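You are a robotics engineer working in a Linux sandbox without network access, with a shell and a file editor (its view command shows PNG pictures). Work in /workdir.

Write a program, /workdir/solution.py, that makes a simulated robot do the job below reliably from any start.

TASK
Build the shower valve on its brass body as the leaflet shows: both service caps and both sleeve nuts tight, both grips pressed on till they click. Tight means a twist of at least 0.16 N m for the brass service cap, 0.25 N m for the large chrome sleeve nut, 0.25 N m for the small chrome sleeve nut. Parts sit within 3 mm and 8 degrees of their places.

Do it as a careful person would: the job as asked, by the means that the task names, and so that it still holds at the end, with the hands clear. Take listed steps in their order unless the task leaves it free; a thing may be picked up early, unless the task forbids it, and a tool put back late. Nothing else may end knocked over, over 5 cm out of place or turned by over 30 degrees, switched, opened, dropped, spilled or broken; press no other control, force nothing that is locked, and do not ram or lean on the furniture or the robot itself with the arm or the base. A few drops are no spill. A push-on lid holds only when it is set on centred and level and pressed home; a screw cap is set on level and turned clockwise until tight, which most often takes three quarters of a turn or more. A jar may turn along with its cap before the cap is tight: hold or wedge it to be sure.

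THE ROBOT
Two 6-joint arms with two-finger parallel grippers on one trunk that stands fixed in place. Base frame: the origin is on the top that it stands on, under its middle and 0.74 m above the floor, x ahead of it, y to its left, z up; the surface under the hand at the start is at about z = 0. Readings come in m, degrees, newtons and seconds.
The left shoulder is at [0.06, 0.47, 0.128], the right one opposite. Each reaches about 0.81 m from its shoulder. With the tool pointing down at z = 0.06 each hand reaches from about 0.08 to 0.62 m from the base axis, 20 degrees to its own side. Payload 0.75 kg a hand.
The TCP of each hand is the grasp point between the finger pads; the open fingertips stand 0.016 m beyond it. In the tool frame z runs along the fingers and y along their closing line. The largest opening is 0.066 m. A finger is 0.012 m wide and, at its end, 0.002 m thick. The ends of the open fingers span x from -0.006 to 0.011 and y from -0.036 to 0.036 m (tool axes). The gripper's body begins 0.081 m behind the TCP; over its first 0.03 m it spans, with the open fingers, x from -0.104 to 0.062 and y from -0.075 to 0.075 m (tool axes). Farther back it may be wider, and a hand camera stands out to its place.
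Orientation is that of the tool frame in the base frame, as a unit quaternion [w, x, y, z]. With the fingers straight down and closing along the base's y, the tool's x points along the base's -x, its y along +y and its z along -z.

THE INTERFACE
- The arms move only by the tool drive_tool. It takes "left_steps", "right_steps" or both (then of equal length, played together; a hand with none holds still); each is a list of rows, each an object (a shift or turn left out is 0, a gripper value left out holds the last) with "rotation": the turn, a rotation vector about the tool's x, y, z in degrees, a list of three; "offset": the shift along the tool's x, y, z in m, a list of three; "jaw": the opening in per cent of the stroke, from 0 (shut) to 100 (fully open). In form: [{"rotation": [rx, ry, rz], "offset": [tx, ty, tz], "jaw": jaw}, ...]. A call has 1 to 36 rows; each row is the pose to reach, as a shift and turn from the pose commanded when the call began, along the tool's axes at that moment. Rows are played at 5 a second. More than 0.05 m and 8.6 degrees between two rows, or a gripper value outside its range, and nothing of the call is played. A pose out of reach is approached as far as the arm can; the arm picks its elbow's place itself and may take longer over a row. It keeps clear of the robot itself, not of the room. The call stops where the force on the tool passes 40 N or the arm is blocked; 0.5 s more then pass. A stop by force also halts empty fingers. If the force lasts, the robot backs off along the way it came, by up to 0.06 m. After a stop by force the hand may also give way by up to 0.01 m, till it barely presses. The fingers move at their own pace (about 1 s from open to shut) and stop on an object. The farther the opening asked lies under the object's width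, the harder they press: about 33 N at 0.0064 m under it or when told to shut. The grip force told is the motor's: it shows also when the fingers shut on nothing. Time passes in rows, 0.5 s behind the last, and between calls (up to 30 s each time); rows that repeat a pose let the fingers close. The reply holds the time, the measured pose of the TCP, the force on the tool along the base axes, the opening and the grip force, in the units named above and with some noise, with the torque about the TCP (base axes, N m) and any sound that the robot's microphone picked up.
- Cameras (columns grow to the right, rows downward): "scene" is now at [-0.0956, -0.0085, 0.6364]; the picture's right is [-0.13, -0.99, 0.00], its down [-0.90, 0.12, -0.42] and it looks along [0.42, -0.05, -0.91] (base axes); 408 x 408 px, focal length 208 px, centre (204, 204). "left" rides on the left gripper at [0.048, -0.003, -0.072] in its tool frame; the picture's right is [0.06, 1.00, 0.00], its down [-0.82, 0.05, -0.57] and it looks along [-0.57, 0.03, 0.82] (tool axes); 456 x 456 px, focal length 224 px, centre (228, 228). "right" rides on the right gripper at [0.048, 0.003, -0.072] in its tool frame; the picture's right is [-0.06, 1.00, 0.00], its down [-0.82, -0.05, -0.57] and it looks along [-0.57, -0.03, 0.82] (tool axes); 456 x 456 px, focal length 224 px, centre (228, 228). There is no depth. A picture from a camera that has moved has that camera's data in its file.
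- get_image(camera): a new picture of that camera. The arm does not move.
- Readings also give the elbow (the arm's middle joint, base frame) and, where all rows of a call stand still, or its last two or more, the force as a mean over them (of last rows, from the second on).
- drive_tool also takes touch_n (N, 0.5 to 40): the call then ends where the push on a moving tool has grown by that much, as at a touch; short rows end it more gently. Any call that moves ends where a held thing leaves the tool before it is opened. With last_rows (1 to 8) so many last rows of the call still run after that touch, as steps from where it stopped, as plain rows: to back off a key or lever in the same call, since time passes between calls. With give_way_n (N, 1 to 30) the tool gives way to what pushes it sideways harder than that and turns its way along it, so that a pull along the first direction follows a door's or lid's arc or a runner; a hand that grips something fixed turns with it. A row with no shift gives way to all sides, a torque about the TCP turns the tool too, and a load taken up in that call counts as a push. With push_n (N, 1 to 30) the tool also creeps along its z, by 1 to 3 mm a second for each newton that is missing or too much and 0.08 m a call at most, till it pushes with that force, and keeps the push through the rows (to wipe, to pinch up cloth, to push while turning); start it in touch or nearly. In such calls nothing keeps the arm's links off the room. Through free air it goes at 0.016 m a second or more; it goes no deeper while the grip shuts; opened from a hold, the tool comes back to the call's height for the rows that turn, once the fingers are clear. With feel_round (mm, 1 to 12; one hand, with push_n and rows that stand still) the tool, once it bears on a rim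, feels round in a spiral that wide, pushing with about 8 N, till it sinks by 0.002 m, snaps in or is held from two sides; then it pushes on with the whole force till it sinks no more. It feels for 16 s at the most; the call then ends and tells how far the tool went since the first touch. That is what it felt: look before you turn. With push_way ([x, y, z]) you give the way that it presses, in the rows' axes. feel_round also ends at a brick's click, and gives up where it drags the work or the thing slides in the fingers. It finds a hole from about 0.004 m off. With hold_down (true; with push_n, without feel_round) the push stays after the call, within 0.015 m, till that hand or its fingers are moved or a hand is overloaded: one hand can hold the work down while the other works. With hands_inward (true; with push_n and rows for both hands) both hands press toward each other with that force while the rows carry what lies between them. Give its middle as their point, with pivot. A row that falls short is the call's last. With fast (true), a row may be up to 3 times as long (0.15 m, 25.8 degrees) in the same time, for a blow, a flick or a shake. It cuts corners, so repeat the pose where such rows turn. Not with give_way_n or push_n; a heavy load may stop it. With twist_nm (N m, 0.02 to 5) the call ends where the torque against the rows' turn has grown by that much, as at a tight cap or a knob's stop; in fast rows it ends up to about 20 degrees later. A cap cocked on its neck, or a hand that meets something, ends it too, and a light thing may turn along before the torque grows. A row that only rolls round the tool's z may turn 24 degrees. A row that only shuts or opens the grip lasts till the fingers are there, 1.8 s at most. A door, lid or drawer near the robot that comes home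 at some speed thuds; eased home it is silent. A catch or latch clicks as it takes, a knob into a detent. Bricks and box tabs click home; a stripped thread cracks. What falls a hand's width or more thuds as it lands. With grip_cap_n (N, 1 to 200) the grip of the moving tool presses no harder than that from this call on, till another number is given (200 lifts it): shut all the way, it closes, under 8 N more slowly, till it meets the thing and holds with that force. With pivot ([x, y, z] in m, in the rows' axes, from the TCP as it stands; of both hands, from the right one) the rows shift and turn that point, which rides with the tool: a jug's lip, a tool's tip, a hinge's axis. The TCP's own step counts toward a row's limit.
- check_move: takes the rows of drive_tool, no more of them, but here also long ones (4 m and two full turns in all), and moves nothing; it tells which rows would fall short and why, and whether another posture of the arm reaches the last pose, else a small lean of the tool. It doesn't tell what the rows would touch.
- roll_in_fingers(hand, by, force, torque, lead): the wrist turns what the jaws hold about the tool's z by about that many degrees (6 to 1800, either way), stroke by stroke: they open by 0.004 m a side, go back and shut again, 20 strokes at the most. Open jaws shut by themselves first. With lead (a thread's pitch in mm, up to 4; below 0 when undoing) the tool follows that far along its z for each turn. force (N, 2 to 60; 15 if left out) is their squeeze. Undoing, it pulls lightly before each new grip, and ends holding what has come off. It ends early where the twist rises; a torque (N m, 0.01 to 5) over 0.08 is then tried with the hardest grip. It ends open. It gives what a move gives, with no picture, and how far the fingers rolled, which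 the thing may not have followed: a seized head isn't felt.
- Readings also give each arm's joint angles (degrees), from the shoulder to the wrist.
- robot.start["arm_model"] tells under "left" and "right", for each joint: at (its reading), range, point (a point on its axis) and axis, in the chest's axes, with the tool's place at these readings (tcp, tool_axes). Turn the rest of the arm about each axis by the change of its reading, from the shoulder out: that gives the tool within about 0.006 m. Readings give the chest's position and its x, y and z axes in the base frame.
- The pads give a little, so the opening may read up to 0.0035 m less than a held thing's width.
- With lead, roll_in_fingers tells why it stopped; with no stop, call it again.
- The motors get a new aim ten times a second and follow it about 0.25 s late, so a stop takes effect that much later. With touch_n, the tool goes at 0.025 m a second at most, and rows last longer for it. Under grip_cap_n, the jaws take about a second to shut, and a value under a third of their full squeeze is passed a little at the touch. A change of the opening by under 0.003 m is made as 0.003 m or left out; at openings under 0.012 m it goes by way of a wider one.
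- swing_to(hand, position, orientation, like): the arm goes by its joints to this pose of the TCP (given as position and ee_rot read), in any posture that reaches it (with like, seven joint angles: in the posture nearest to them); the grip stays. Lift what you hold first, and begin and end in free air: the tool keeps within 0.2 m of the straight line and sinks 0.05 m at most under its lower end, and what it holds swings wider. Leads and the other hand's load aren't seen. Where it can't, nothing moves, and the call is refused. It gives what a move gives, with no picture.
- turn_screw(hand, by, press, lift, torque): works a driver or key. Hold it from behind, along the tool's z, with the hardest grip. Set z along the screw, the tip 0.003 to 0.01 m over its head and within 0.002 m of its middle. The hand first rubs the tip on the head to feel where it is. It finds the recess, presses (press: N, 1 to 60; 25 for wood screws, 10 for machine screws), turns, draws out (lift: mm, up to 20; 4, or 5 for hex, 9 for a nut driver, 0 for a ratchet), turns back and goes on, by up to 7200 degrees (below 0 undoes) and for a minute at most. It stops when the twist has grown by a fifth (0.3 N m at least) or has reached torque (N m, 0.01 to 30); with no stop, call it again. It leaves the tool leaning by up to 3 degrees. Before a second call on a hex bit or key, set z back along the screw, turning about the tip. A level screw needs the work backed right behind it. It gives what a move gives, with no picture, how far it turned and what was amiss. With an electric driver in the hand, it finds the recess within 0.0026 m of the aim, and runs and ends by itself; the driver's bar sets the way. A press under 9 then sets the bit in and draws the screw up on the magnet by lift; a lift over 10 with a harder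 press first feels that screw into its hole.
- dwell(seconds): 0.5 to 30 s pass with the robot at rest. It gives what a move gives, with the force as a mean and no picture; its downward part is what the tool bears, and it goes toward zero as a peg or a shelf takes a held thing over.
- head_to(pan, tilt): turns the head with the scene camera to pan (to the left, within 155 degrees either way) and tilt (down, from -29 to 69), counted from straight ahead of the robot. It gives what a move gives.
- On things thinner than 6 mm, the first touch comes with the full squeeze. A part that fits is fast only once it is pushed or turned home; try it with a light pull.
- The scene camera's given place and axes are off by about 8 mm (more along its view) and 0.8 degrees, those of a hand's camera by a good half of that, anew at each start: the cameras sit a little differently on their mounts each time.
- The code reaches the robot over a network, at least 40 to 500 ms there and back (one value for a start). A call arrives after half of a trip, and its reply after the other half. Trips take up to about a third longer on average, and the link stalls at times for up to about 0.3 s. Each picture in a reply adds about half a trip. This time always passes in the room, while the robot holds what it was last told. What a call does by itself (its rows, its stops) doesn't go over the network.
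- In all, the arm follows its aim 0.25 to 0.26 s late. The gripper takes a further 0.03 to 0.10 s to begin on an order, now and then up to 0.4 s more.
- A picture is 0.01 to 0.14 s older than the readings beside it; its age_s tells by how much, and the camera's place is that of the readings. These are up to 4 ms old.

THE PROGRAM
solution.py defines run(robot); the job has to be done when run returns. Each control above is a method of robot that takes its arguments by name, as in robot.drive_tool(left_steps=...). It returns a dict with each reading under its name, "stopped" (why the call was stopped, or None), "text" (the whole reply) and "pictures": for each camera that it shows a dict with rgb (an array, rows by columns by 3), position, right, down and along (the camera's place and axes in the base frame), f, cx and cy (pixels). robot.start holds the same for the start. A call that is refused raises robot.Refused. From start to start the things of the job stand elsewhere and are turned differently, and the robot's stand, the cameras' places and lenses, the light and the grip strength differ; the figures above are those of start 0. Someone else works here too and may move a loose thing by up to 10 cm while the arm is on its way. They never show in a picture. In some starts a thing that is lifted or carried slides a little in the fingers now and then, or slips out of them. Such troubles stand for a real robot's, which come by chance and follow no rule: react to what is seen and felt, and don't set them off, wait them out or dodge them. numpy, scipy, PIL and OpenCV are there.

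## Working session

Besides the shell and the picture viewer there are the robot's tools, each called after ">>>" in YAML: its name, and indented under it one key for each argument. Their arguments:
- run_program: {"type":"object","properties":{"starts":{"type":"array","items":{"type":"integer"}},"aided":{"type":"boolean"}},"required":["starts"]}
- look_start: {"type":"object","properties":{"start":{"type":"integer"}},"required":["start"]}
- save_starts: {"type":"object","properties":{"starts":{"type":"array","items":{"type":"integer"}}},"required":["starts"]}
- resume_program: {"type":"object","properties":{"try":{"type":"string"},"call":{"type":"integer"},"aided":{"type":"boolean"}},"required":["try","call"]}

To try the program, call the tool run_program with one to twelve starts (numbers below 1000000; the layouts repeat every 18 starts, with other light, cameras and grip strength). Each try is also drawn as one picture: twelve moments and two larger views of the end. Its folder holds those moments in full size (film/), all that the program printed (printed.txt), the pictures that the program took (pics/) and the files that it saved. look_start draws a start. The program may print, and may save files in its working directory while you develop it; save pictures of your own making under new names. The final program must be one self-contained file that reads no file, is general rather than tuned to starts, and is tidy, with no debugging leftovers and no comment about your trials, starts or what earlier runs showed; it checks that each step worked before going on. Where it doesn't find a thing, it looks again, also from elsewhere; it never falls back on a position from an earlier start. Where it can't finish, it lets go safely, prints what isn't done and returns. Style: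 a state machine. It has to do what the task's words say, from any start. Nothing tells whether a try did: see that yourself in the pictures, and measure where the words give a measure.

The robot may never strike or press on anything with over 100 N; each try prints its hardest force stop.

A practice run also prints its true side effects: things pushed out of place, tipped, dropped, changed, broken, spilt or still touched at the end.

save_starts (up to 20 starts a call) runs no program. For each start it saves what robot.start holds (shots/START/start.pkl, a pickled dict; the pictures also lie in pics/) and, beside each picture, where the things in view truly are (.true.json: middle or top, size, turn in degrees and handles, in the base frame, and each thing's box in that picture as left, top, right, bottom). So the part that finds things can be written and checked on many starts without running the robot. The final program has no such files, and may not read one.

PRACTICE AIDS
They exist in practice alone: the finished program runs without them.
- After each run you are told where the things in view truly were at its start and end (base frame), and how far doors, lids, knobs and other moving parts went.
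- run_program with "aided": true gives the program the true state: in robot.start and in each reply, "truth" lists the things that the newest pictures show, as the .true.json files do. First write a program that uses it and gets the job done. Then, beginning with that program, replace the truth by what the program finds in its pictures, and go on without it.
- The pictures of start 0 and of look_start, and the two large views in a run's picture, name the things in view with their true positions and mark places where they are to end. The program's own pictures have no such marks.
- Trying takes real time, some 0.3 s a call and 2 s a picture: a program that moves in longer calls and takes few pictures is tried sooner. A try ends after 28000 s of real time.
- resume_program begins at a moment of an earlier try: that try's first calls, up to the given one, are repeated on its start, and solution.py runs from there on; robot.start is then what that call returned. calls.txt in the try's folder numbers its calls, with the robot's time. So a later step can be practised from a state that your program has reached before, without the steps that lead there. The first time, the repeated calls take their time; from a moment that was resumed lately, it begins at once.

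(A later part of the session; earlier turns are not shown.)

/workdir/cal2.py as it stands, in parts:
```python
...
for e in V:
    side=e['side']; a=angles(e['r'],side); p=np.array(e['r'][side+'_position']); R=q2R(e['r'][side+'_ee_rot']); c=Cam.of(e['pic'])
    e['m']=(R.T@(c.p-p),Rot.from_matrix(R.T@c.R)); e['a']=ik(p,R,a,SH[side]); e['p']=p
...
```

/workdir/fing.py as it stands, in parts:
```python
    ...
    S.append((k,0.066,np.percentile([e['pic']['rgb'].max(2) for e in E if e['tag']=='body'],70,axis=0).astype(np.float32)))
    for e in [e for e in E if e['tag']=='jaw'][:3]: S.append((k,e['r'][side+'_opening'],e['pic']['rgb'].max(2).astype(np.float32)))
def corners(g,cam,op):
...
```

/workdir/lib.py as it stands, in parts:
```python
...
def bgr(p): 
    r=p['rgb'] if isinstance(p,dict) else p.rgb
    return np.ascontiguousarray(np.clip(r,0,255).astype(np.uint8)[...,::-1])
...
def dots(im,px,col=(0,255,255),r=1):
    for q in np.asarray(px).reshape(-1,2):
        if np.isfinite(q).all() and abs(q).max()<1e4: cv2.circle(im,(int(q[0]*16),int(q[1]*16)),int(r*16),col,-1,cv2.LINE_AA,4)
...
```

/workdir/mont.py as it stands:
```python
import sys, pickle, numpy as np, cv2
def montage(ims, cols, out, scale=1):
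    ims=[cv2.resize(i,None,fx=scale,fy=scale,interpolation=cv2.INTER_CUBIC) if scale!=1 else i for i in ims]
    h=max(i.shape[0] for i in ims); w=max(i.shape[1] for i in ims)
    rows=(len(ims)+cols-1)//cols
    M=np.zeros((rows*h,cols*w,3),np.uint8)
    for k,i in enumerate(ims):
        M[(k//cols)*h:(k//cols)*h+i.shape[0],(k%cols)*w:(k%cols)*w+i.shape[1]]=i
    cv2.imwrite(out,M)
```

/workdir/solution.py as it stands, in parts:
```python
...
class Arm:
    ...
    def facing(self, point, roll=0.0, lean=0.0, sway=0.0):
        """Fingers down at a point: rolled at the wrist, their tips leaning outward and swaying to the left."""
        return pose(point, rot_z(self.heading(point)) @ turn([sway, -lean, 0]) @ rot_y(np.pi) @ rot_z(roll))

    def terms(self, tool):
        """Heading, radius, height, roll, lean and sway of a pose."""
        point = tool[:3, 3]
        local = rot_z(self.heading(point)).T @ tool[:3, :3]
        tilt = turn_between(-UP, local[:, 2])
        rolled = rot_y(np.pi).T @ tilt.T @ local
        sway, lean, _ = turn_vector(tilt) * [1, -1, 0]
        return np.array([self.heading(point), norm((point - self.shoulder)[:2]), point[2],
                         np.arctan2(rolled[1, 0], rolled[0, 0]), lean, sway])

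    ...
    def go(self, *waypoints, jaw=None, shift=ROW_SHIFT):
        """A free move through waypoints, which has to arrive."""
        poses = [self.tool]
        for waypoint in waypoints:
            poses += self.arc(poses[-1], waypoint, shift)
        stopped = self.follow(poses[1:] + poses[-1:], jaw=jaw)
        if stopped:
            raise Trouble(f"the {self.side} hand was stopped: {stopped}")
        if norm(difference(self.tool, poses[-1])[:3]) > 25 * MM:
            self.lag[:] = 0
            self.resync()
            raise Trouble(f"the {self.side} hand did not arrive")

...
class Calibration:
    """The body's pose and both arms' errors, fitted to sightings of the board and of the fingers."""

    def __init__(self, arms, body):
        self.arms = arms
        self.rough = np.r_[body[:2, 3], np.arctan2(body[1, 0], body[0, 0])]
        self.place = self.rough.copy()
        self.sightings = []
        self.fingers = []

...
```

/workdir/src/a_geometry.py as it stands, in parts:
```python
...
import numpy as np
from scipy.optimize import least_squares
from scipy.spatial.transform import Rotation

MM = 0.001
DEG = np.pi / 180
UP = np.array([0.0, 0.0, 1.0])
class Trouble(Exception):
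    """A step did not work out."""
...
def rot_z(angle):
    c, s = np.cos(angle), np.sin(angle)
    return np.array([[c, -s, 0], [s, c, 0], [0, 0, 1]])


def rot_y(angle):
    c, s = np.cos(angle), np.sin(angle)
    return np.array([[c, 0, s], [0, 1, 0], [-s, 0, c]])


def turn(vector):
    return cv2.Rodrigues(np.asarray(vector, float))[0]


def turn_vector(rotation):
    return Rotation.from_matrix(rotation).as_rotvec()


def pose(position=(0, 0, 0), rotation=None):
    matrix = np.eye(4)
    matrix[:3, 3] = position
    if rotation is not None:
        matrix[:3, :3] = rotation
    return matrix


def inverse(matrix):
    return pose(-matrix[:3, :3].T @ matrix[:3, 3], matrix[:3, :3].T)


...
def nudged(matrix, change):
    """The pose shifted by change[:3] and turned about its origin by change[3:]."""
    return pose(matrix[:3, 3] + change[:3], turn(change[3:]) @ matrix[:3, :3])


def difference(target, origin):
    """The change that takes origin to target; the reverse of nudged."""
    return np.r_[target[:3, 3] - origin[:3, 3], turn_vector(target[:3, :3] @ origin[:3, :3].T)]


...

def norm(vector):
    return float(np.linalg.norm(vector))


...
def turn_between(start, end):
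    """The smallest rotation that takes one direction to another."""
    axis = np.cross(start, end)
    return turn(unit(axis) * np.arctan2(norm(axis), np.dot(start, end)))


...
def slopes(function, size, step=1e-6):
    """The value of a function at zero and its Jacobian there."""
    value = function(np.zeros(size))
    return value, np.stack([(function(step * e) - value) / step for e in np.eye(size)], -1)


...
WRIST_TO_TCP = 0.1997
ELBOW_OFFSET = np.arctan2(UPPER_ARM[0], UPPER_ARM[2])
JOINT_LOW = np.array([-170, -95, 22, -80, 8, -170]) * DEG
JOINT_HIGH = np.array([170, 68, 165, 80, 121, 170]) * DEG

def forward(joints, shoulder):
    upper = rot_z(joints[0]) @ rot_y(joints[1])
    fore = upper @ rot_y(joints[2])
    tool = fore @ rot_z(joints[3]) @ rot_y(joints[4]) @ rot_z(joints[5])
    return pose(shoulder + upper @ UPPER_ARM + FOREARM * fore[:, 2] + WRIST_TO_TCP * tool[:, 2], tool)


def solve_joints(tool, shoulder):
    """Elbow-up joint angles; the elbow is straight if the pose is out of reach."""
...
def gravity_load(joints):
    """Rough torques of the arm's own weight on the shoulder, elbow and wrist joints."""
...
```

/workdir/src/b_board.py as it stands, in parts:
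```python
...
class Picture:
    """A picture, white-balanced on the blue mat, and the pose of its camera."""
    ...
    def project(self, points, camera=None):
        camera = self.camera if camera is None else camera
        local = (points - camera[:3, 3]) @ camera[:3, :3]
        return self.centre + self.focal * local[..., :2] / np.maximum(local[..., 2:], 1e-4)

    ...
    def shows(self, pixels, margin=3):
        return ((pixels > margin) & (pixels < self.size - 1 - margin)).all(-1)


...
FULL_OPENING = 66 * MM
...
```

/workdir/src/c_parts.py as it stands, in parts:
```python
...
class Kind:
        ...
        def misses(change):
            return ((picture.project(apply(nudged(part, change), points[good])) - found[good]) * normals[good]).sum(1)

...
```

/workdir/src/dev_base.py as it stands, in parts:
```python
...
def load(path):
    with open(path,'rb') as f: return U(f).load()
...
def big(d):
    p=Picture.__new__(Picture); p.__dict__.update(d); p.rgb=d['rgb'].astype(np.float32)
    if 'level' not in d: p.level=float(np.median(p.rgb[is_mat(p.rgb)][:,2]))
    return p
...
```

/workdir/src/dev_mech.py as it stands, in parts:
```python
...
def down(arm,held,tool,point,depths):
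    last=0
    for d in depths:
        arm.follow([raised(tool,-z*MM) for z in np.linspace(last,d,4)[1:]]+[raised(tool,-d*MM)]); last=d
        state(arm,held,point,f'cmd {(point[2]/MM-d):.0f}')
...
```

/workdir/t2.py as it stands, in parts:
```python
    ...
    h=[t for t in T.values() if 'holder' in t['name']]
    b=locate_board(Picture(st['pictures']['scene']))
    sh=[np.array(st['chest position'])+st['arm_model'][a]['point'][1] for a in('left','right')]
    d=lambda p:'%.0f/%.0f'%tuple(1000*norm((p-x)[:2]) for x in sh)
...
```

View /workdir/v/a.png

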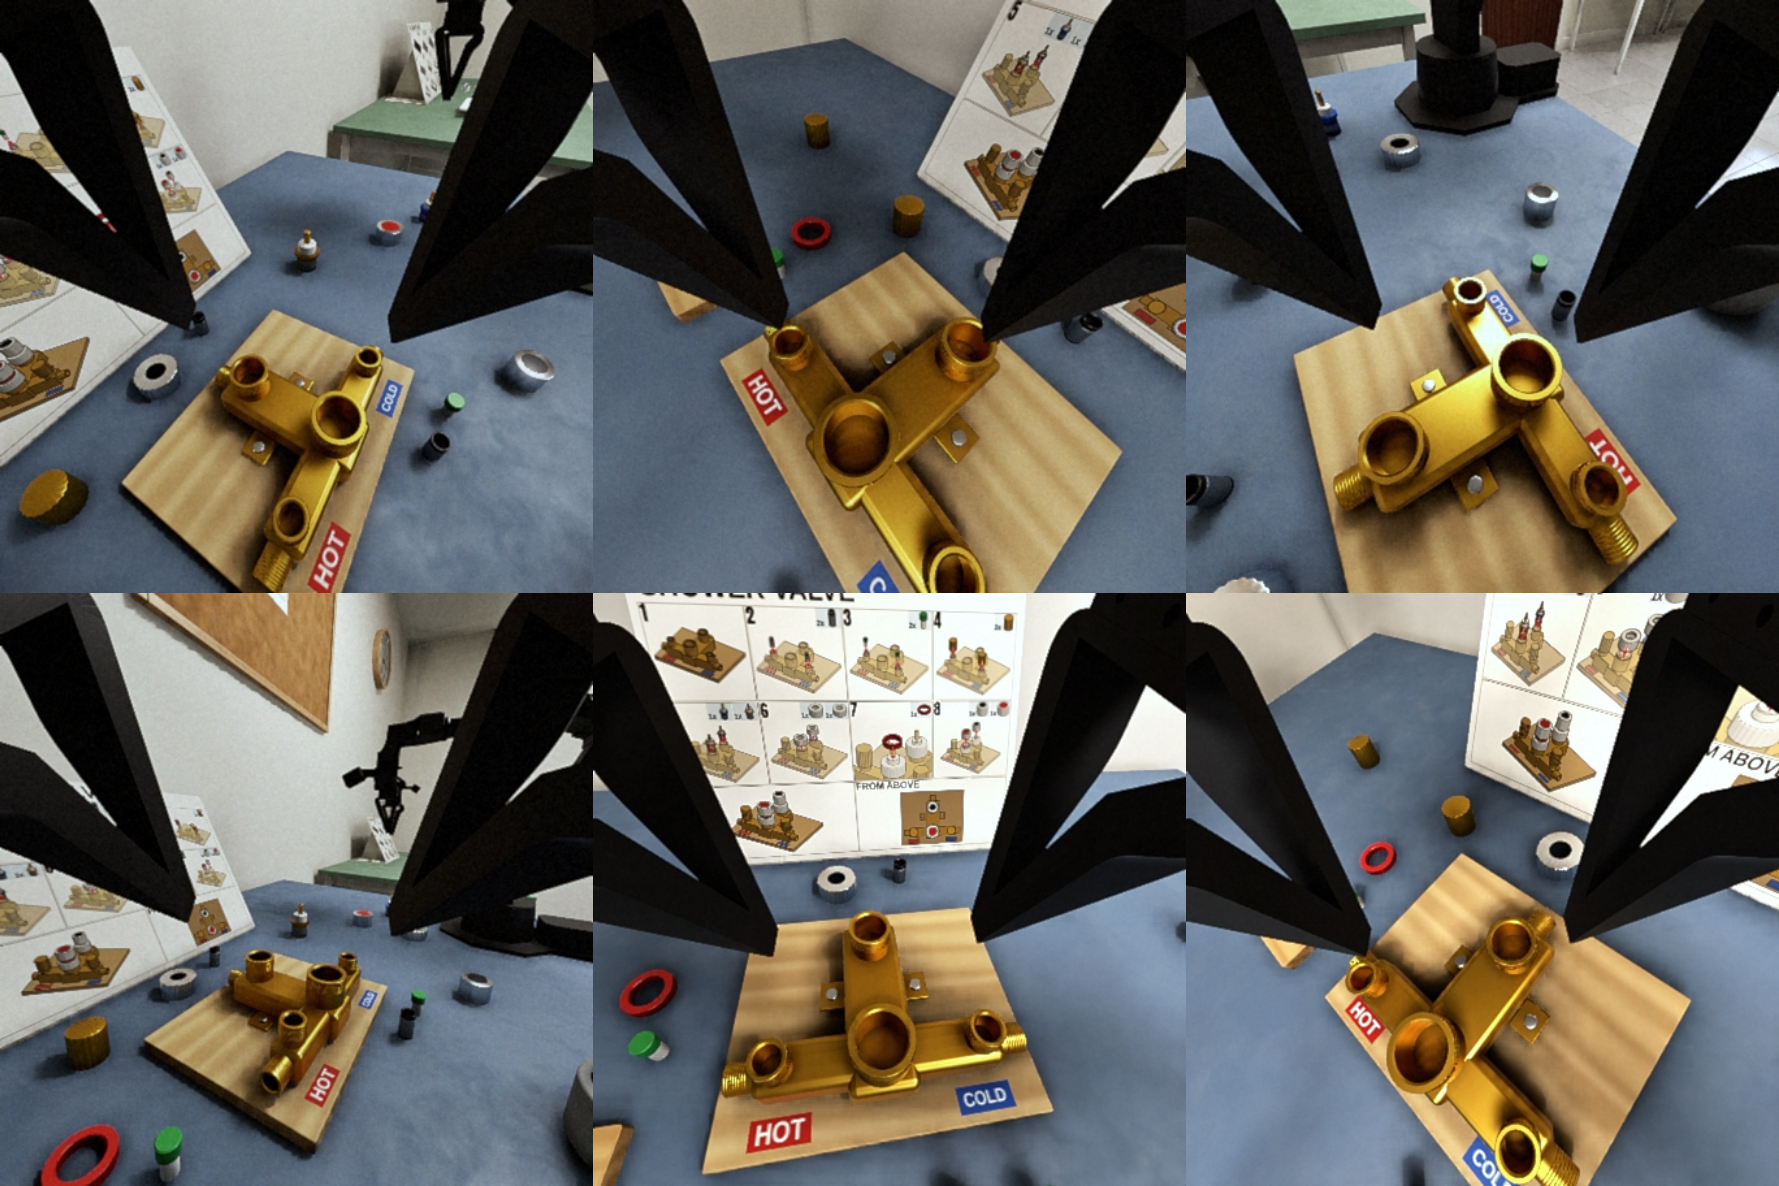

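```bash
cd /workdir; cat > t5.py <<'E'
exec(open('/workdir/lib.py').read())
d=pickle.load(open('runs/007_start0/log.pkl','rb'))
ims=[]
for e in [e for e in d['log'] if e['tag']=='side' or e['tag']=='cal']:
    p=big(e['pic']); px=p.project(np.array([0,0,0.0]))
    if not p.shows(px,-20) or (np.array([0,0,0])-p.camera[:3,3])@p.camera[:3,2]<0: continue
    im=cv2.convertScaleAbs(cv2.resize(bgr(p),None,fx=1.3,fy=1.3),alpha=1.4)
    a=np.linspace(0,6.28,40)
    for r,z,col in ((0.05,0,(0,255,255)),(0.05,0.05,(0,255,0)),(0.025,0.1,(255,0,255)),(0.025,0.2,(255,0,255))):
        dots(im,1.3*p.project(np.c_[r*np.cos(a),r*np.sin(a),0*a+z]),col)
    for y in (0.47,-0.47):
      for r,z,col in ((0.1,0,(0,255,255)),(0.06,0.08,(0,255,0))):
        dots(im,1.3*p.project(np.c_[.06+r*np.cos(a),y+r*np.sin(a),0*a+z]),col)
    ims.append(im[::-1,::-1])
print(len(ims))
ims=(ims+ims+ims+ims)[:6]
cv2.imwrite('v/a.png',np.vstack([np.hstack(ims[:3]),np.hstack(ims[3:6])]))
E
python3 t5.py
```

```text
5
```

View /workdir/v/a.png

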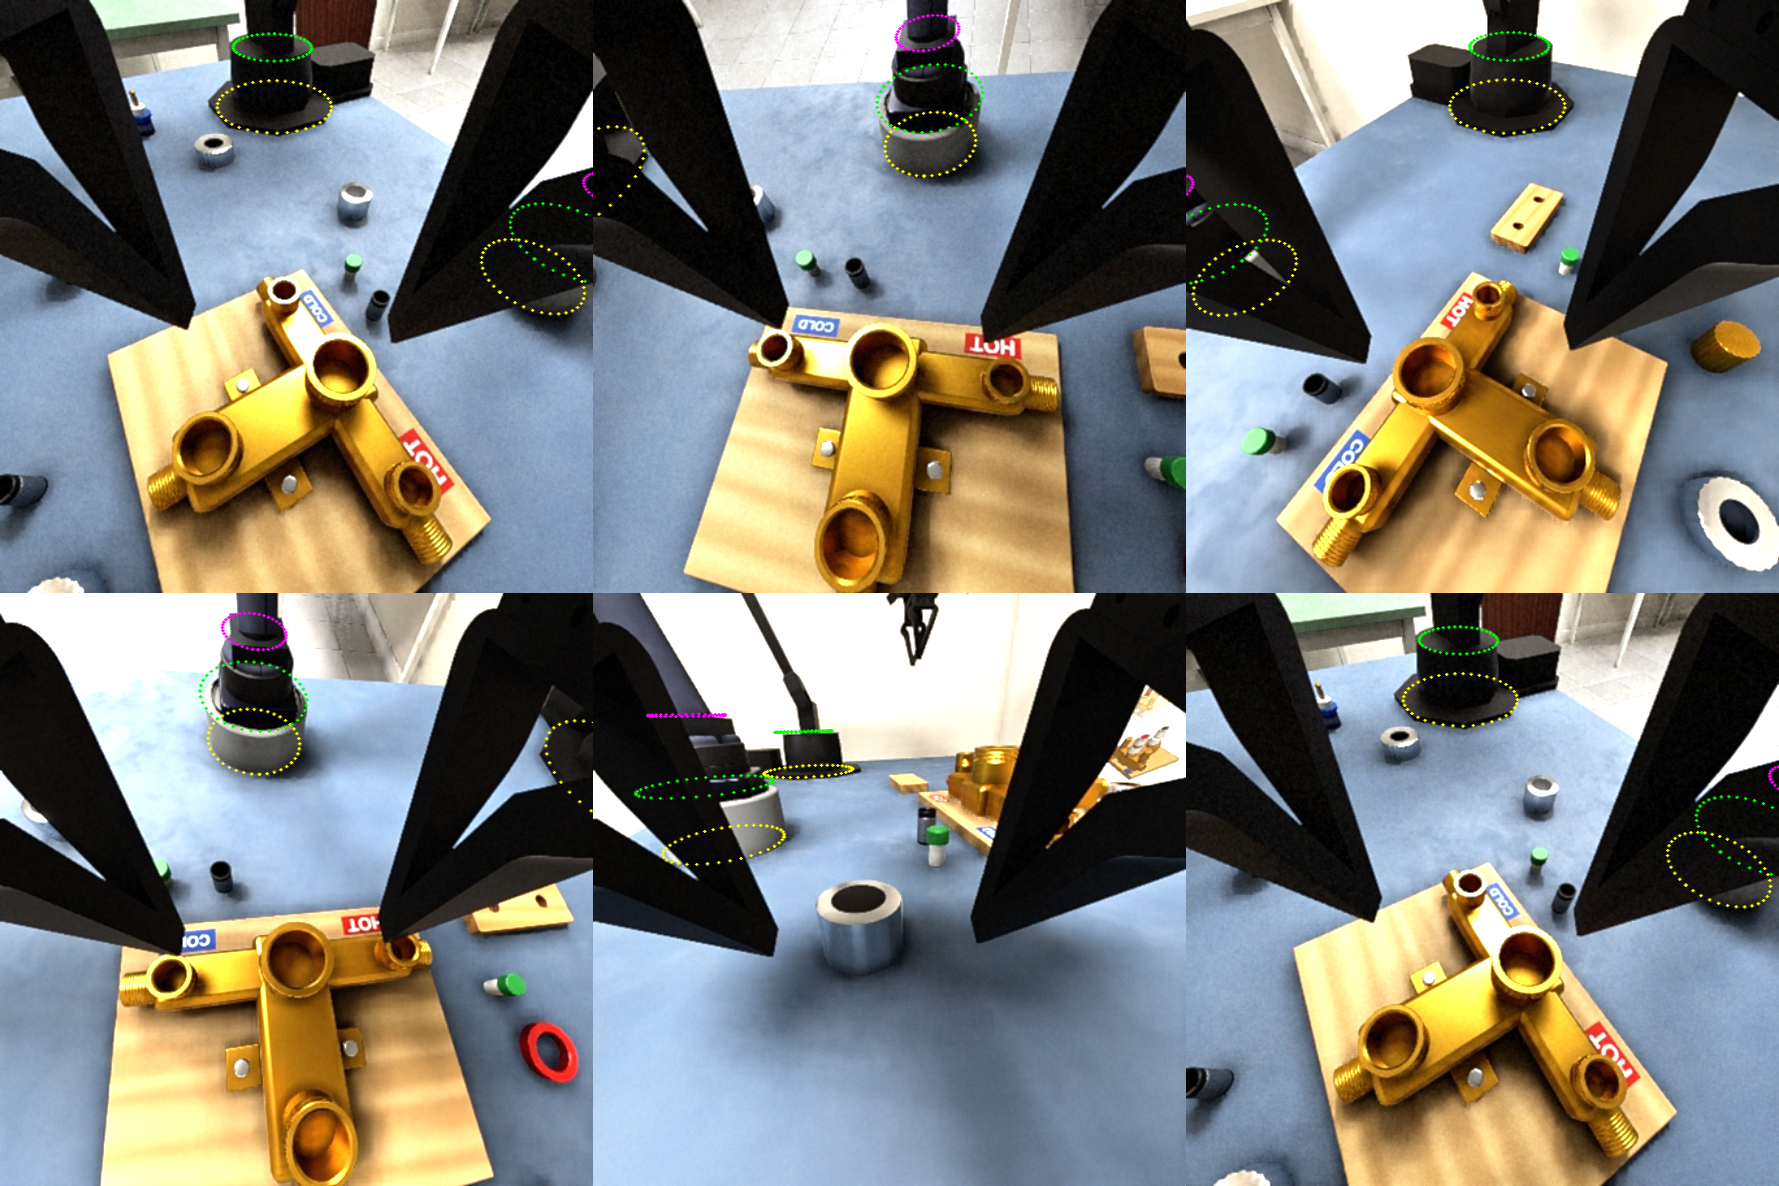

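```bash
cd /workdir; cp src/d_arm.py old_d_arm.py; cat > src/d_arm.py <<'E'


# --------------------------------------------------------------------------
# An arm. Its readings differ from its true pose by joint offsets, sag and the
# fit of its base, which are learned from pictures of the board. Its joints
# trail their commands by their friction, which is learned from every move.
# Poses are true ones unless they are called commands.
# --------------------------------------------------------------------------

OFFSETS, MOUNT, SAG, BASE_SHIFT, BASE_TILT = slice(0, 6), slice(6, 12), slice(12, 16), slice(16, 19), slice(19, 21)
ERROR_SIGMA = np.r_[np.array([1.5, 1.5, 1.5, 3, 3, 2]) * DEG, [6 * MM] * 3, [0.5 * DEG] * 3,
                    np.array([0.1, 0.3, 1.0, 1.0]) * DEG, np.array([6, 6, 2]) * MM, [0.8 * DEG] * 2]
STIFFNESS = np.array([300, 300, 300, 80, 80, 10.0])
FRICTION = np.array([0.15, 0.1, 0.3, 0.25, 0.25, 0.25]) * DEG
FRICTION_PER_LOAD = np.array([0.085, 0.03, 0, 0]) * DEG
DROOP_PER_LOAD = np.array([0.11, 0.05, 0, 0]) * DEG
PROBE = np.array([0.2, 0.35, -0.35, 0.3, 0.3, 0.3]) * DEG
ROW_SHIFT = 35 * MM
ROW_TURN = 7.5 * DEG
MAX_ROWS = 36


class Arm:
    def __init__(self, robot, side):
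        self.robot, self.side = robot, side
        start = robot.start
        self.sign = 1 if side == "left" else -1
        self.shoulder = np.array(start["chest position"]) + start["arm_model"][side]["point"][1]
        self.errors = np.zeros(len(ERROR_SIGMA))
        self.lead = {-1: np.zeros(6), 1: np.zeros(6)}
        self.way = np.ones(6)
        self.jaw = FULL_OPENING
        self.heard = ""
        self.take(start)
        self.command = forward(self.joints, self.shoulder)
        picture = Picture(start["pictures"][side])
        self.tint = picture.tint
        self.nominal_mount = inverse(self.command) @ picture.camera

    # ---- readings and the model of their errors

    def take(self, reply):
        self.reply = reply
        w, x, y, z = reply[self.side + "_ee_rot"]
        read = pose(reply[self.side + "_position"], Rotation.from_quat([x, y, z, w]).as_matrix())
        self.joints = solve_joints(read, self.shoulder)
        self.opening = reply[self.side + "_opening"]
        self.heard += "".join(line for line in reply["text"].split("\n") if line.startswith("heard"))

    def base(self, errors):
        return pose(self.shoulder + errors[BASE_SHIFT], turn(np.r_[errors[BASE_TILT], 0]))

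    @staticmethod
    def offsets(joints, errors):
        return errors[OFFSETS] + np.r_[0, errors[SAG] * gravity_load(joints), 0]

    def tool_at(self, joints, errors):
        return self.base(errors) @ forward(joints + self.offsets(joints, errors), 0)

    def mount_at(self, errors):
        return nudged(self.nominal_mount, errors[MOUNT])

    @property
    def tool(self):
        return self.tool_at(self.joints, self.errors)

    @property
    def mount(self):
        return self.mount_at(self.errors)

    def joints_for(self, tool):
        joints = solve_joints(inverse(self.base(self.errors)) @ tool, 0)
        return joints - self.offsets(joints - self.errors[OFFSETS], self.errors)

    def reaches(self, tool):
        if norm(tool[:3, 3] - WRIST_TO_TCP * tool[:3, 2] - self.shoulder - self.errors[BASE_SHIFT]) > WRIST_REACH:
            return False
        joints = self.joints_for(tool)
        return bool(((joints > JOINT_LOW) & (joints < JOINT_HIGH)).all())

    def look(self):
        picture = Picture(self.robot.get_image(camera=self.side)["pictures"][self.side], self.tint)
        self.tint = picture.tint
        picture.joints, picture.opening, picture.mount = self.joints, self.opening, self.mount
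        picture.camera = self.tool @ self.mount
        return picture

    # ---- poses in the arm's own terms

    def heading(self, point):
        return np.arctan2(point[1] - self.shoulder[1], point[0] - self.shoulder[0])

    def radius(self, point):
        return norm((point - self.shoulder)[:2])

    def point(self, heading, radius, height):
        return np.r_[self.shoulder[:2] + radius * np.array([np.cos(heading), np.sin(heading)]), height]

    def facing(self, point, roll=0.0, lean=0.0, sway=0.0):
        """Fingers down at a point: rolled at the wrist, their tips leaning outward and swaying to the left."""
        return pose(point, rot_z(self.heading(point)) @ turn([sway, -lean, 0]) @ rot_y(np.pi) @ rot_z(roll))

    def terms(self, tool):
        """Heading, radius, height, roll, lean and sway of a pose."""
        point = tool[:3, 3]
        local = rot_z(self.heading(point)).T @ tool[:3, :3]
        tilt = turn_between(-UP, local[:, 2])
        rolled = rot_y(np.pi).T @ tilt.T @ local
        sway, lean, _ = turn_vector(tilt) * [1, -1, 0]
        return np.array([self.heading(point), self.radius(point), point[2],
                         np.arctan2(rolled[1, 0], rolled[0, 0]), lean, sway])

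    def nearest(self, terms):
        """The pose with these terms, or else the nearest in reach that leans and sways otherwise."""
        point = self.point(*terms[:3])
        roll, lean, sway = terms[3:]
        for share in np.arange(0, 1.01, 0.04):
            for aim in (60 * DEG, 0.0):
                tool = self.facing(point, np.clip(roll, -ROLL_LIMIT, ROLL_LIMIT) if share else roll,
                                   lean + share * (aim - lean), sway * (1 - share))
                if self.reaches(tool):
                    return tool
        raise Trouble(f"the {self.side} hand cannot reach {point.round(3)}")

    def path(self, *waypoints):
        """The poses after the first waypoint, through the others, swinging round the shoulder."""
        poses = []
        for start, end in zip(waypoints, waypoints[1:]):
            first, last = self.terms(start), self.terms(end)
            step = last - first
            length = norm([step[0] * max(first[1], last[1]), step[1], step[2]])
            angle = norm([step[0] - step[3], step[4], step[5]]) + 0.3 * norm(step[4:])
            count = int(np.ceil(max(length / ROW_SHIFT, angle / ROW_TURN) - 1e-3))
            poses += [self.nearest(first + step * k / count) for k in range(1, count)] + [end] * (count > 0)
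        return poses

    # ---- motion

    def play(self, commands, **options):
        """Plays commands. Gives why the robot stopped them, or None."""
        poses, previous = [], self.command
        for command in commands:
            change = difference(command, previous)
            count = int(np.ceil(max(norm(change[:3]) / 0.048, norm(change[3:]) / (8.3 * DEG), 1e-6)))
            poses += [nudged(previous, change * k / count) for k in range(1, count + 1)]
            previous = command
        for first in range(0, len(poses), MAX_ROWS):
            chunk = poses[first:first + MAX_ROWS]
            steps = [inverse(self.command) @ command for command in chunk]
            rows = [{"offset": step[:3, 3].tolist(), "rotation": (turn_vector(step[:3, :3]) / DEG).tolist(),
                     "jaw": 100 * self.jaw / FULL_OPENING} for step in steps]
            self.take(self.robot.drive_tool(**{self.side + "_steps": rows}, **options))
            self.command = chunk[-1]
            if self.reply["stopped"]:
                self.command = forward(self.joints, self.shoulder)
                return self.reply["stopped"]
        return None

    def give(self, joints):
        """How far each joint gives, and how far the tool gives, for each newton that it presses down."""
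        here = self.tool_at(joints, self.errors)
        lever = slopes(lambda change: here[2, 3:] - self.tool_at(joints + change, self.errors)[2, 3:], 6)[1][0]
        return lever / STIFFNESS, lever @ (lever / STIFFNESS)

    def follow(self, poses, force=0.0, **options):
        """Follows poses, leading each joint by its droop and friction and pressing down with a force."""
        commands, previous = [], self.joints
        for tool, push in zip(poses, np.broadcast_to(force, len(poses))):
            joints = self.joints_for(tool)
            self.way = np.where(np.abs(joints - previous) > 0.01 * DEG, np.sign(joints - previous), self.way)
            load = gravity_load(joints)
            friction = FRICTION + np.r_[0, FRICTION_PER_LOAD * np.abs(load), 0]
            lead = self.way * friction - np.r_[0, DROOP_PER_LOAD * load, 0]
            lead += np.where(self.way > 0, self.lead[1], self.lead[-1])
            commands.append(forward(joints + lead + (push * self.give(joints)[0] if push else 0), self.shoulder))
            previous = joints
        return self.play(commands, **options)

    def go(self, poses):
        """A move through free air, which has to arrive. What the joints miss goes into their leads."""
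        stopped = self.follow(poses + poses[-1:])
        if stopped:
            raise Trouble(f"the {self.side} hand was stopped: {stopped}")
        miss = self.joints_for(poses[-1]) - self.joints
        if np.abs(miss).max() > 3 * DEG:
            self.command = forward(self.joints, self.shoulder)
            raise Trouble(f"the {self.side} hand did not arrive")
        for way in (-1, 1):
            self.lead[way] = np.clip(self.lead[way] + miss * (self.way == way), -2 * DEG, 2 * DEG)

    def gauge(self, tool):
        """Rocks the joints to both sides of a pose, so that their friction there is known."""
        joints = self.joints_for(tool)
        ends = [self.tool_at(joints + side * PROBE, self.errors) for side in (1, -1)]
        self.go([ends[1], ends[1], ends[0], ends[0]])
        self.go([ends[1], ends[1]])

    def arrive(self, target, tolerance):
        """Goes straight to a pose nearby, and corrects till the tool is there."""
        for _ in range(4):
            self.go(line(self.tool, target, 10 * MM) + [target])
            miss = difference(self.tool, target)
            if norm(miss[:2]) < tolerance and abs(miss[2]) < 2 * tolerance and norm(miss[3:]) < 0.7 * DEG:
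                return

    def set_jaw(self, opening):
        self.jaw = float(np.clip(opening, 0, FULL_OPENING))
        return self.play([self.command] * 3)


SIGHT_SIGMA = np.array([0.4 * MM] * 3 + [0.1 * DEG] * 3)


class Calibration:
    """The body's pose and both arms' errors, fitted to sightings of the board and of the fingers."""

    def __init__(self, arms, body):
        self.arms = arms
        self.prior = np.r_[body[:2, 3], np.arctan2(body[1, 0], body[0, 0]), 0 * ERROR_SIGMA, 0 * ERROR_SIGMA]
        self.sigma = np.r_[0.02, 0.02, 4 * DEG, ERROR_SIGMA, ERROR_SIGMA]
        self.scaled = np.zeros(len(self.sigma))
        self.sightings, self.linear = [], []

    @property
    def body(self):
        return self.body_at(self.prior + self.scaled * self.sigma)

    @staticmethod
    def body_at(values):
        return pose([values[0], values[1], 0], rot_z(values[2]))

    def unknowns(self, arm):
        """Where the body's place and this arm's errors are among all the unknowns."""
        return np.r_[0:3, 3 + self.arms.index(arm) * len(ERROR_SIGMA) + np.arange(len(ERROR_SIGMA))]

    def add_board(self, arm, joints, camera, information):
        """A camera pose that was measured in the body's frame."""
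        def predicted(values):
            return inverse(self.body_at(values)) @ arm.tool_at(joints, values[3:]) @ arm.mount_at(values[3:])
        self.add(arm, predicted, camera, information, SIGHT_SIGMA)

    def add_fingers(self, arm, mount, information):
        """A camera pose that was measured in the tool's frame."""
        self.add(arm, lambda values: arm.mount_at(values[3:]), mount, information, 0.6 * SIGHT_SIGMA)

    def add(self, arm, predicted, measured, information, slop):
        total = information - information @ np.linalg.solve(information + np.diag(1 / slop ** 2), information)
        values, vectors = np.linalg.eigh((total + total.T) / 2)
        weight = np.sqrt(np.maximum(values, 0))[:, None] * vectors.T
        self.sightings.append((self.unknowns(arm), lambda unknowns: weight @ difference(predicted(unknowns), measured)))
        self.linear.append(self.linearised(*self.sightings[-1]))
        self.solve()

    def linearised(self, index, misses):
        here = self.scaled[index]
        value, part = slopes(lambda step: misses(self.prior[index] + (here + step) * self.sigma[index]), len(index), 1e-4)
        jacobian = np.zeros((6, len(self.sigma)))
        jacobian[:, index] = part
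        return value - part @ here, jacobian

    def solve(self):
        values, jacobians = map(np.array, zip(*self.linear))
        weights = np.ones(len(values))
        for _ in range(8):
            rows = (jacobians * weights[:, None, None]).reshape(-1, len(self.sigma))
            self.scaled = -np.linalg.solve(rows.T @ rows + np.eye(len(self.sigma)), rows.T @ (values * weights[:, None]).ravel())
            weights = (1 + ((values + jacobians @ self.scaled) ** 2).sum(1) / 16) ** -0.5
        for arm in self.arms:
            arm.errors = (self.scaled * self.sigma)[self.unknowns(arm)[3:]]

    def refine(self):
        """Fits again from the present estimate, to take out what linearising has left."""
        self.linear = [self.linearised(*sighting) for sighting in self.sightings]
        self.solve()
E
python3 - <<'E'
import re
p='/workdir/src/a_geometry.py'; s=open(p).read()
s=s.replace("from scipy.optimize import least_squares\n","")
s=s.replace('''def norm(vector):''','''def line(start, end, step):
    """The poses after start on the straight way to end."""
    change = difference(end, start)
    count = int(norm(change[:3]) / step) + 1
    return [nudged(start, change * k / count) for k in range(1, count + 1)]


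def norm(vector):''')
s=s.replace('''JOINT_LOW = np.array([-170, -95, 22, -80, 8, -170]) * DEG
JOINT_HIGH = np.array([170, 68, 165, 80, 121, 170]) * DEG''','''WRIST_REACH = 0.602
JOINT_LOW = np.array([-170, -98, 15, -80, 8, -170]) * DEG
JOINT_HIGH = np.array([170, 66, 168, 80, 122, 170]) * DEG
ROLL_LIMIT = 160 * DEG''')
open(p,'w').write(s)
E
python3 -c "
import numpy as np
u=np.hypot(.05955,.3)
for b in (8,10,12,14,16,20): print(b, np.sqrt(u*u+.09+2*u*.3*np.cos(b*np.pi/180)))"
grep -h "heard" runs/015_start0/printed.txt | head -3 | cut -c1-600
```

```text
8 0.6043775467474135
10 0.6035479979822218
12 0.6025346200750089
14 0.6013377217985867
16 0.5999576678445674
20 0.5966498305828802
0:111.6(4) stops so far: 1, the hardest at 40 N 0:108.1(3) stops so far: 1, the hardest at 40 N 0:103.8(3) stops so far: 1, the hardest at 40 N 0:100.8(4) stops so far: 1, the hardest at 40 N 0:98.1(4) stops so far: 1, the hardest at 40 N 0:95.9(5) stops so far: 1, the hardest at 40 N 1:93.4(3) stops so far: 1, the hardest at 40 N 1:91.2(4) stops so far: 1, the hardest at 40 N 2:87.6(4) stops so far: 1, the hardest at 40 N 2:87.2(11) stops so far: 1, the hardest at 40 N 4:87.2(14) stops so far: 1, the hardest at 40 N 6:87.1(16) stops so far: 1, the hardest at 40 N 9:87.1(17) stops so far: 1, t
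0:103.5(2) stops so far: 1, the hardest at 40 N 0:100.9(2) stops so far: 1, the hardest at 40 N 1:97.6(2) stops so far: 1, the hardest at 40 N 0:95.5(4) stops so far: 1, the hardest at 40 N 1:95.4(-1) stops so far: 1, the hardest at 40 N 3:95.5(1) stops so far: 1, the hardest at 40 N 6:95.9(-2) stops so far: 1, the hardest at 40 N 8:96.0(1) stops so far: 1, the hardest at 40 N 11:95.9(4) stops so far: 1, the hardest at 40 N 13:95.5(5) stops so far: 1, the hardest at 40 N 15:92.9(9) stops so far: 1, the hardest at 40 N 15:89.4(5) stops so far: 1, the hardest at 40 N 15:88.2(13) stops so far: 1,
```

```bash
cd /workdir; sed 's/stops so far: 1, the hardest at 40 N//g' runs/015_start0/printed.txt | cut -c1-520 | grep -v "^SNAP" | tail -42; cat > t5.py <<'E'
exec(open('/workdir/lib.py').read())
d=pickle.load(open('runs/015_start0/log.pkl','rb'))
d2=pickle.load(open('runs/008_start0/log.pkl','rb'))
HULL=np.array([[9.8,0,16.6],[-1.2,0,16.3],[9.8,2.5,16.6],[-1.2,2.5,16.3],[14.5,14,-9],[-10.5,0,-9],[-10.5,3.5,-9],[14.5,0,-9],[22,35,-50],[-27,0,-50],[-27,9,-50],[22,0,-50]])*MM
ims=[]
es=[e for e in d2['log'] if e['tag'] in('table','around','held')][:3]+[e for e in d['log'] if e['tag'] in('table','around','held')][-3:]
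for e in es:
    p=big(e['pic']); im=cv2.convertScaleAbs(cv2.resize(bgr(p),None,fx=1.3,fy=1.3),alpha=2.2)
    for s in (-1,1):
        px=p.project((HULL+[0,p.opening/2,0])*[1,s,1],e['mount'])*1.3
        cv2.polylines(im,[cv2.convexHull(px.astype(np.int32))],True,(0,255,255),1)
    ims.append(im[::-1,::-1])
cv2.imwrite('v/a.png',np.vstack([np.hstack(ims[:3]),np.hstack(ims[3:6])]))
E
python3 t5.py
```

```text
   turned 160 foot [ 0.99  0.92 77.71] F [1.0, -2.6, 0.4] T -0.02 None []
  T  small nut ([0.34, 0.001, 0.092], 4, 7.0, [0.079, 0.105])
0.0399 0.0
   turned 480 foot [ 2.15  0.73 78.74] F [-0.9, 3.7, -1.5] T -0.03 None []
  T  small nut ([0.34, 0.0, 0.07], 0, -17.0, [0.059, 0.081])
0.0399 0.0
   turned 800 foot [ 1.83  0.31 77.24] F [-2.9, 4.1, -1.5] T -0.02 None []
  T  small nut ([0.34, 0.0, 0.069], 0, -21.0, [0.058, 0.08])
0.0399 0.1
   turned 1120 foot [ 0.53 -0.43 76.95] F [2.5, -3.1, 2.8] T 0.01 None []
  T  small nut ([0.34, 0.0, 0.069], 0, -86.0, [0.058, 0.08])
0.0399 0.0
   turned 1440 foot [ 0.63 -1.1  76.55] F [3.5, -4.9, 3.8] T 0.02 None []
  T  small nut ([0.34, 0.0, 0.069], 0, -176.0, [0.058, 0.08])
0.0423 9.7
   turned 1760 foot [ 0.99 -0.13 74.03] F [1.0, -2.0, 1.2] T 0.04 None []
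  T  small nut ([0.34, 0.0, 0.067], 0, -143.0, [0.056, 0.078])
0.0433 15.5
stop ring seen [0. 0. 0.] 0.0
 miss [-0.84 -0.24 -0.1 ] opening 0.0 17.5
 held [ 2.62  0.   18.39] [ 0. -0.  0.  0.  0. -0.] 0.0
  T  stop ring ([0.369, 0.272, 0.005], 0, -90.0, [0.0, 0.009])
 over miss [ 0.3  -0.02 -0.62] board 121 [-0.38 -0.22  0.23 -0.03 -0.08 -0.01]
  T  stop ring ([0.369, 0.272, 0.005], 0, -90.0, [0.0, 0.009])
0:110.2(3)  1:107.8(4)  1:106.4(12)  3:106.4(6)  5:106.4(12)  8:106.4(10)  10:106.4(16)  13:106.4(17)  16:106.4(24)  18:106.4(20)  21:106.4(21)  23:106.4(33)  25:106.4(28)  25:106.4(28)  
  T placed stop ring ([0.369, 0.272, 0.005], 0, -90.0, [0.0, 0.009])
temperature grip seen [-10.18  -0.09  -1.38] 0.87
 miss [-0.37  0.15 -0.55] opening 0.044 33.3
 held [ 2.73  0.   23.44] [ 0.53 -0.07 -1.97 -0.26  0.92  0.  ] 0.62
  T  temperature grip ([0.313, -0.37, 0.064], 1, 153.0, [0.049, 0.078])
 over miss [0.49 0.32 1.32] board 99 [ 0.06 -0.61  0.17  0.21  0.04 -0.01]
  T  temperature grip ([0.255, -0.001, 0.132], 1, -161.0, [0.118, 0.147])
0:111.6(4)  0:108.1(3)  0:103.8(3)  0:100.8(4)  0:98.1(4)  0:95.9(5)  1:93.4(3)  1:91.2(4)  2:87.6(4)  2:87.2(11)  4:87.2(14)  6:87.1(16)  9:87.1(17)  11:87.0(16)  14:86.9(18)  16:86.1(19)  18:85.0(26) heard: snap  20:85.0(22)  22:84.9(31)  25:84.8(30)  27:84.4(28)  29:83.7(34)  31:83.4(36)  33:83.3(36)  34:83.2(36)  34:83.0(36)  
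  T placed temperature grip ([0.255, 0.0, 0.104], 0, -158.0, [0.09, 0.118])
flow grip seen [-4.96  1.12 -5.44] 0.89
 miss [-0.33  0.42  0.86] opening 0.0364 33.2
 held [ 3.4   0.   24.85] [-1.24 -0.06 -1.71  0.2  -0.13 -0.  ] 0.62
  T  flow grip ([0.102, -0.179, 0.068], 1, -28.0, [0.054, 0.083])
 over miss [ 0.01  0.65 -0.01] board 42 [-0.73 -0.12 -0.4   0.08  0.08 -0.11]
  T  flow grip ([0.339, 0.0, 0.125], 0, -51.0, [0.111, 0.139])
0:103.5(2)  0:100.9(2)  1:97.6(2)  0:95.5(4)  1:95.4(-1)  3:95.5(1)  6:95.9(-2)  8:96.0(1)  11:95.9(4)  13:95.5(5)  15:92.9(9)  15:89.4(5)  15:88.2(13)  16:88.2(9)  18:88.2(8)  20:88.1(17)  23:88.1(19)  25:87.8(15)  27:78.2(9)  22:78.1(18)  24:77.9(14)  26:77.0(15) heard: snap  28:77.0(21)  30:77.0(18)  32:76.9(25)  34:76.9(22)  34:76.9(22)  
  T placed flow grip ([0.339, -0.001, 0.097], 2, -47.0, [0.082, 0.111])
```

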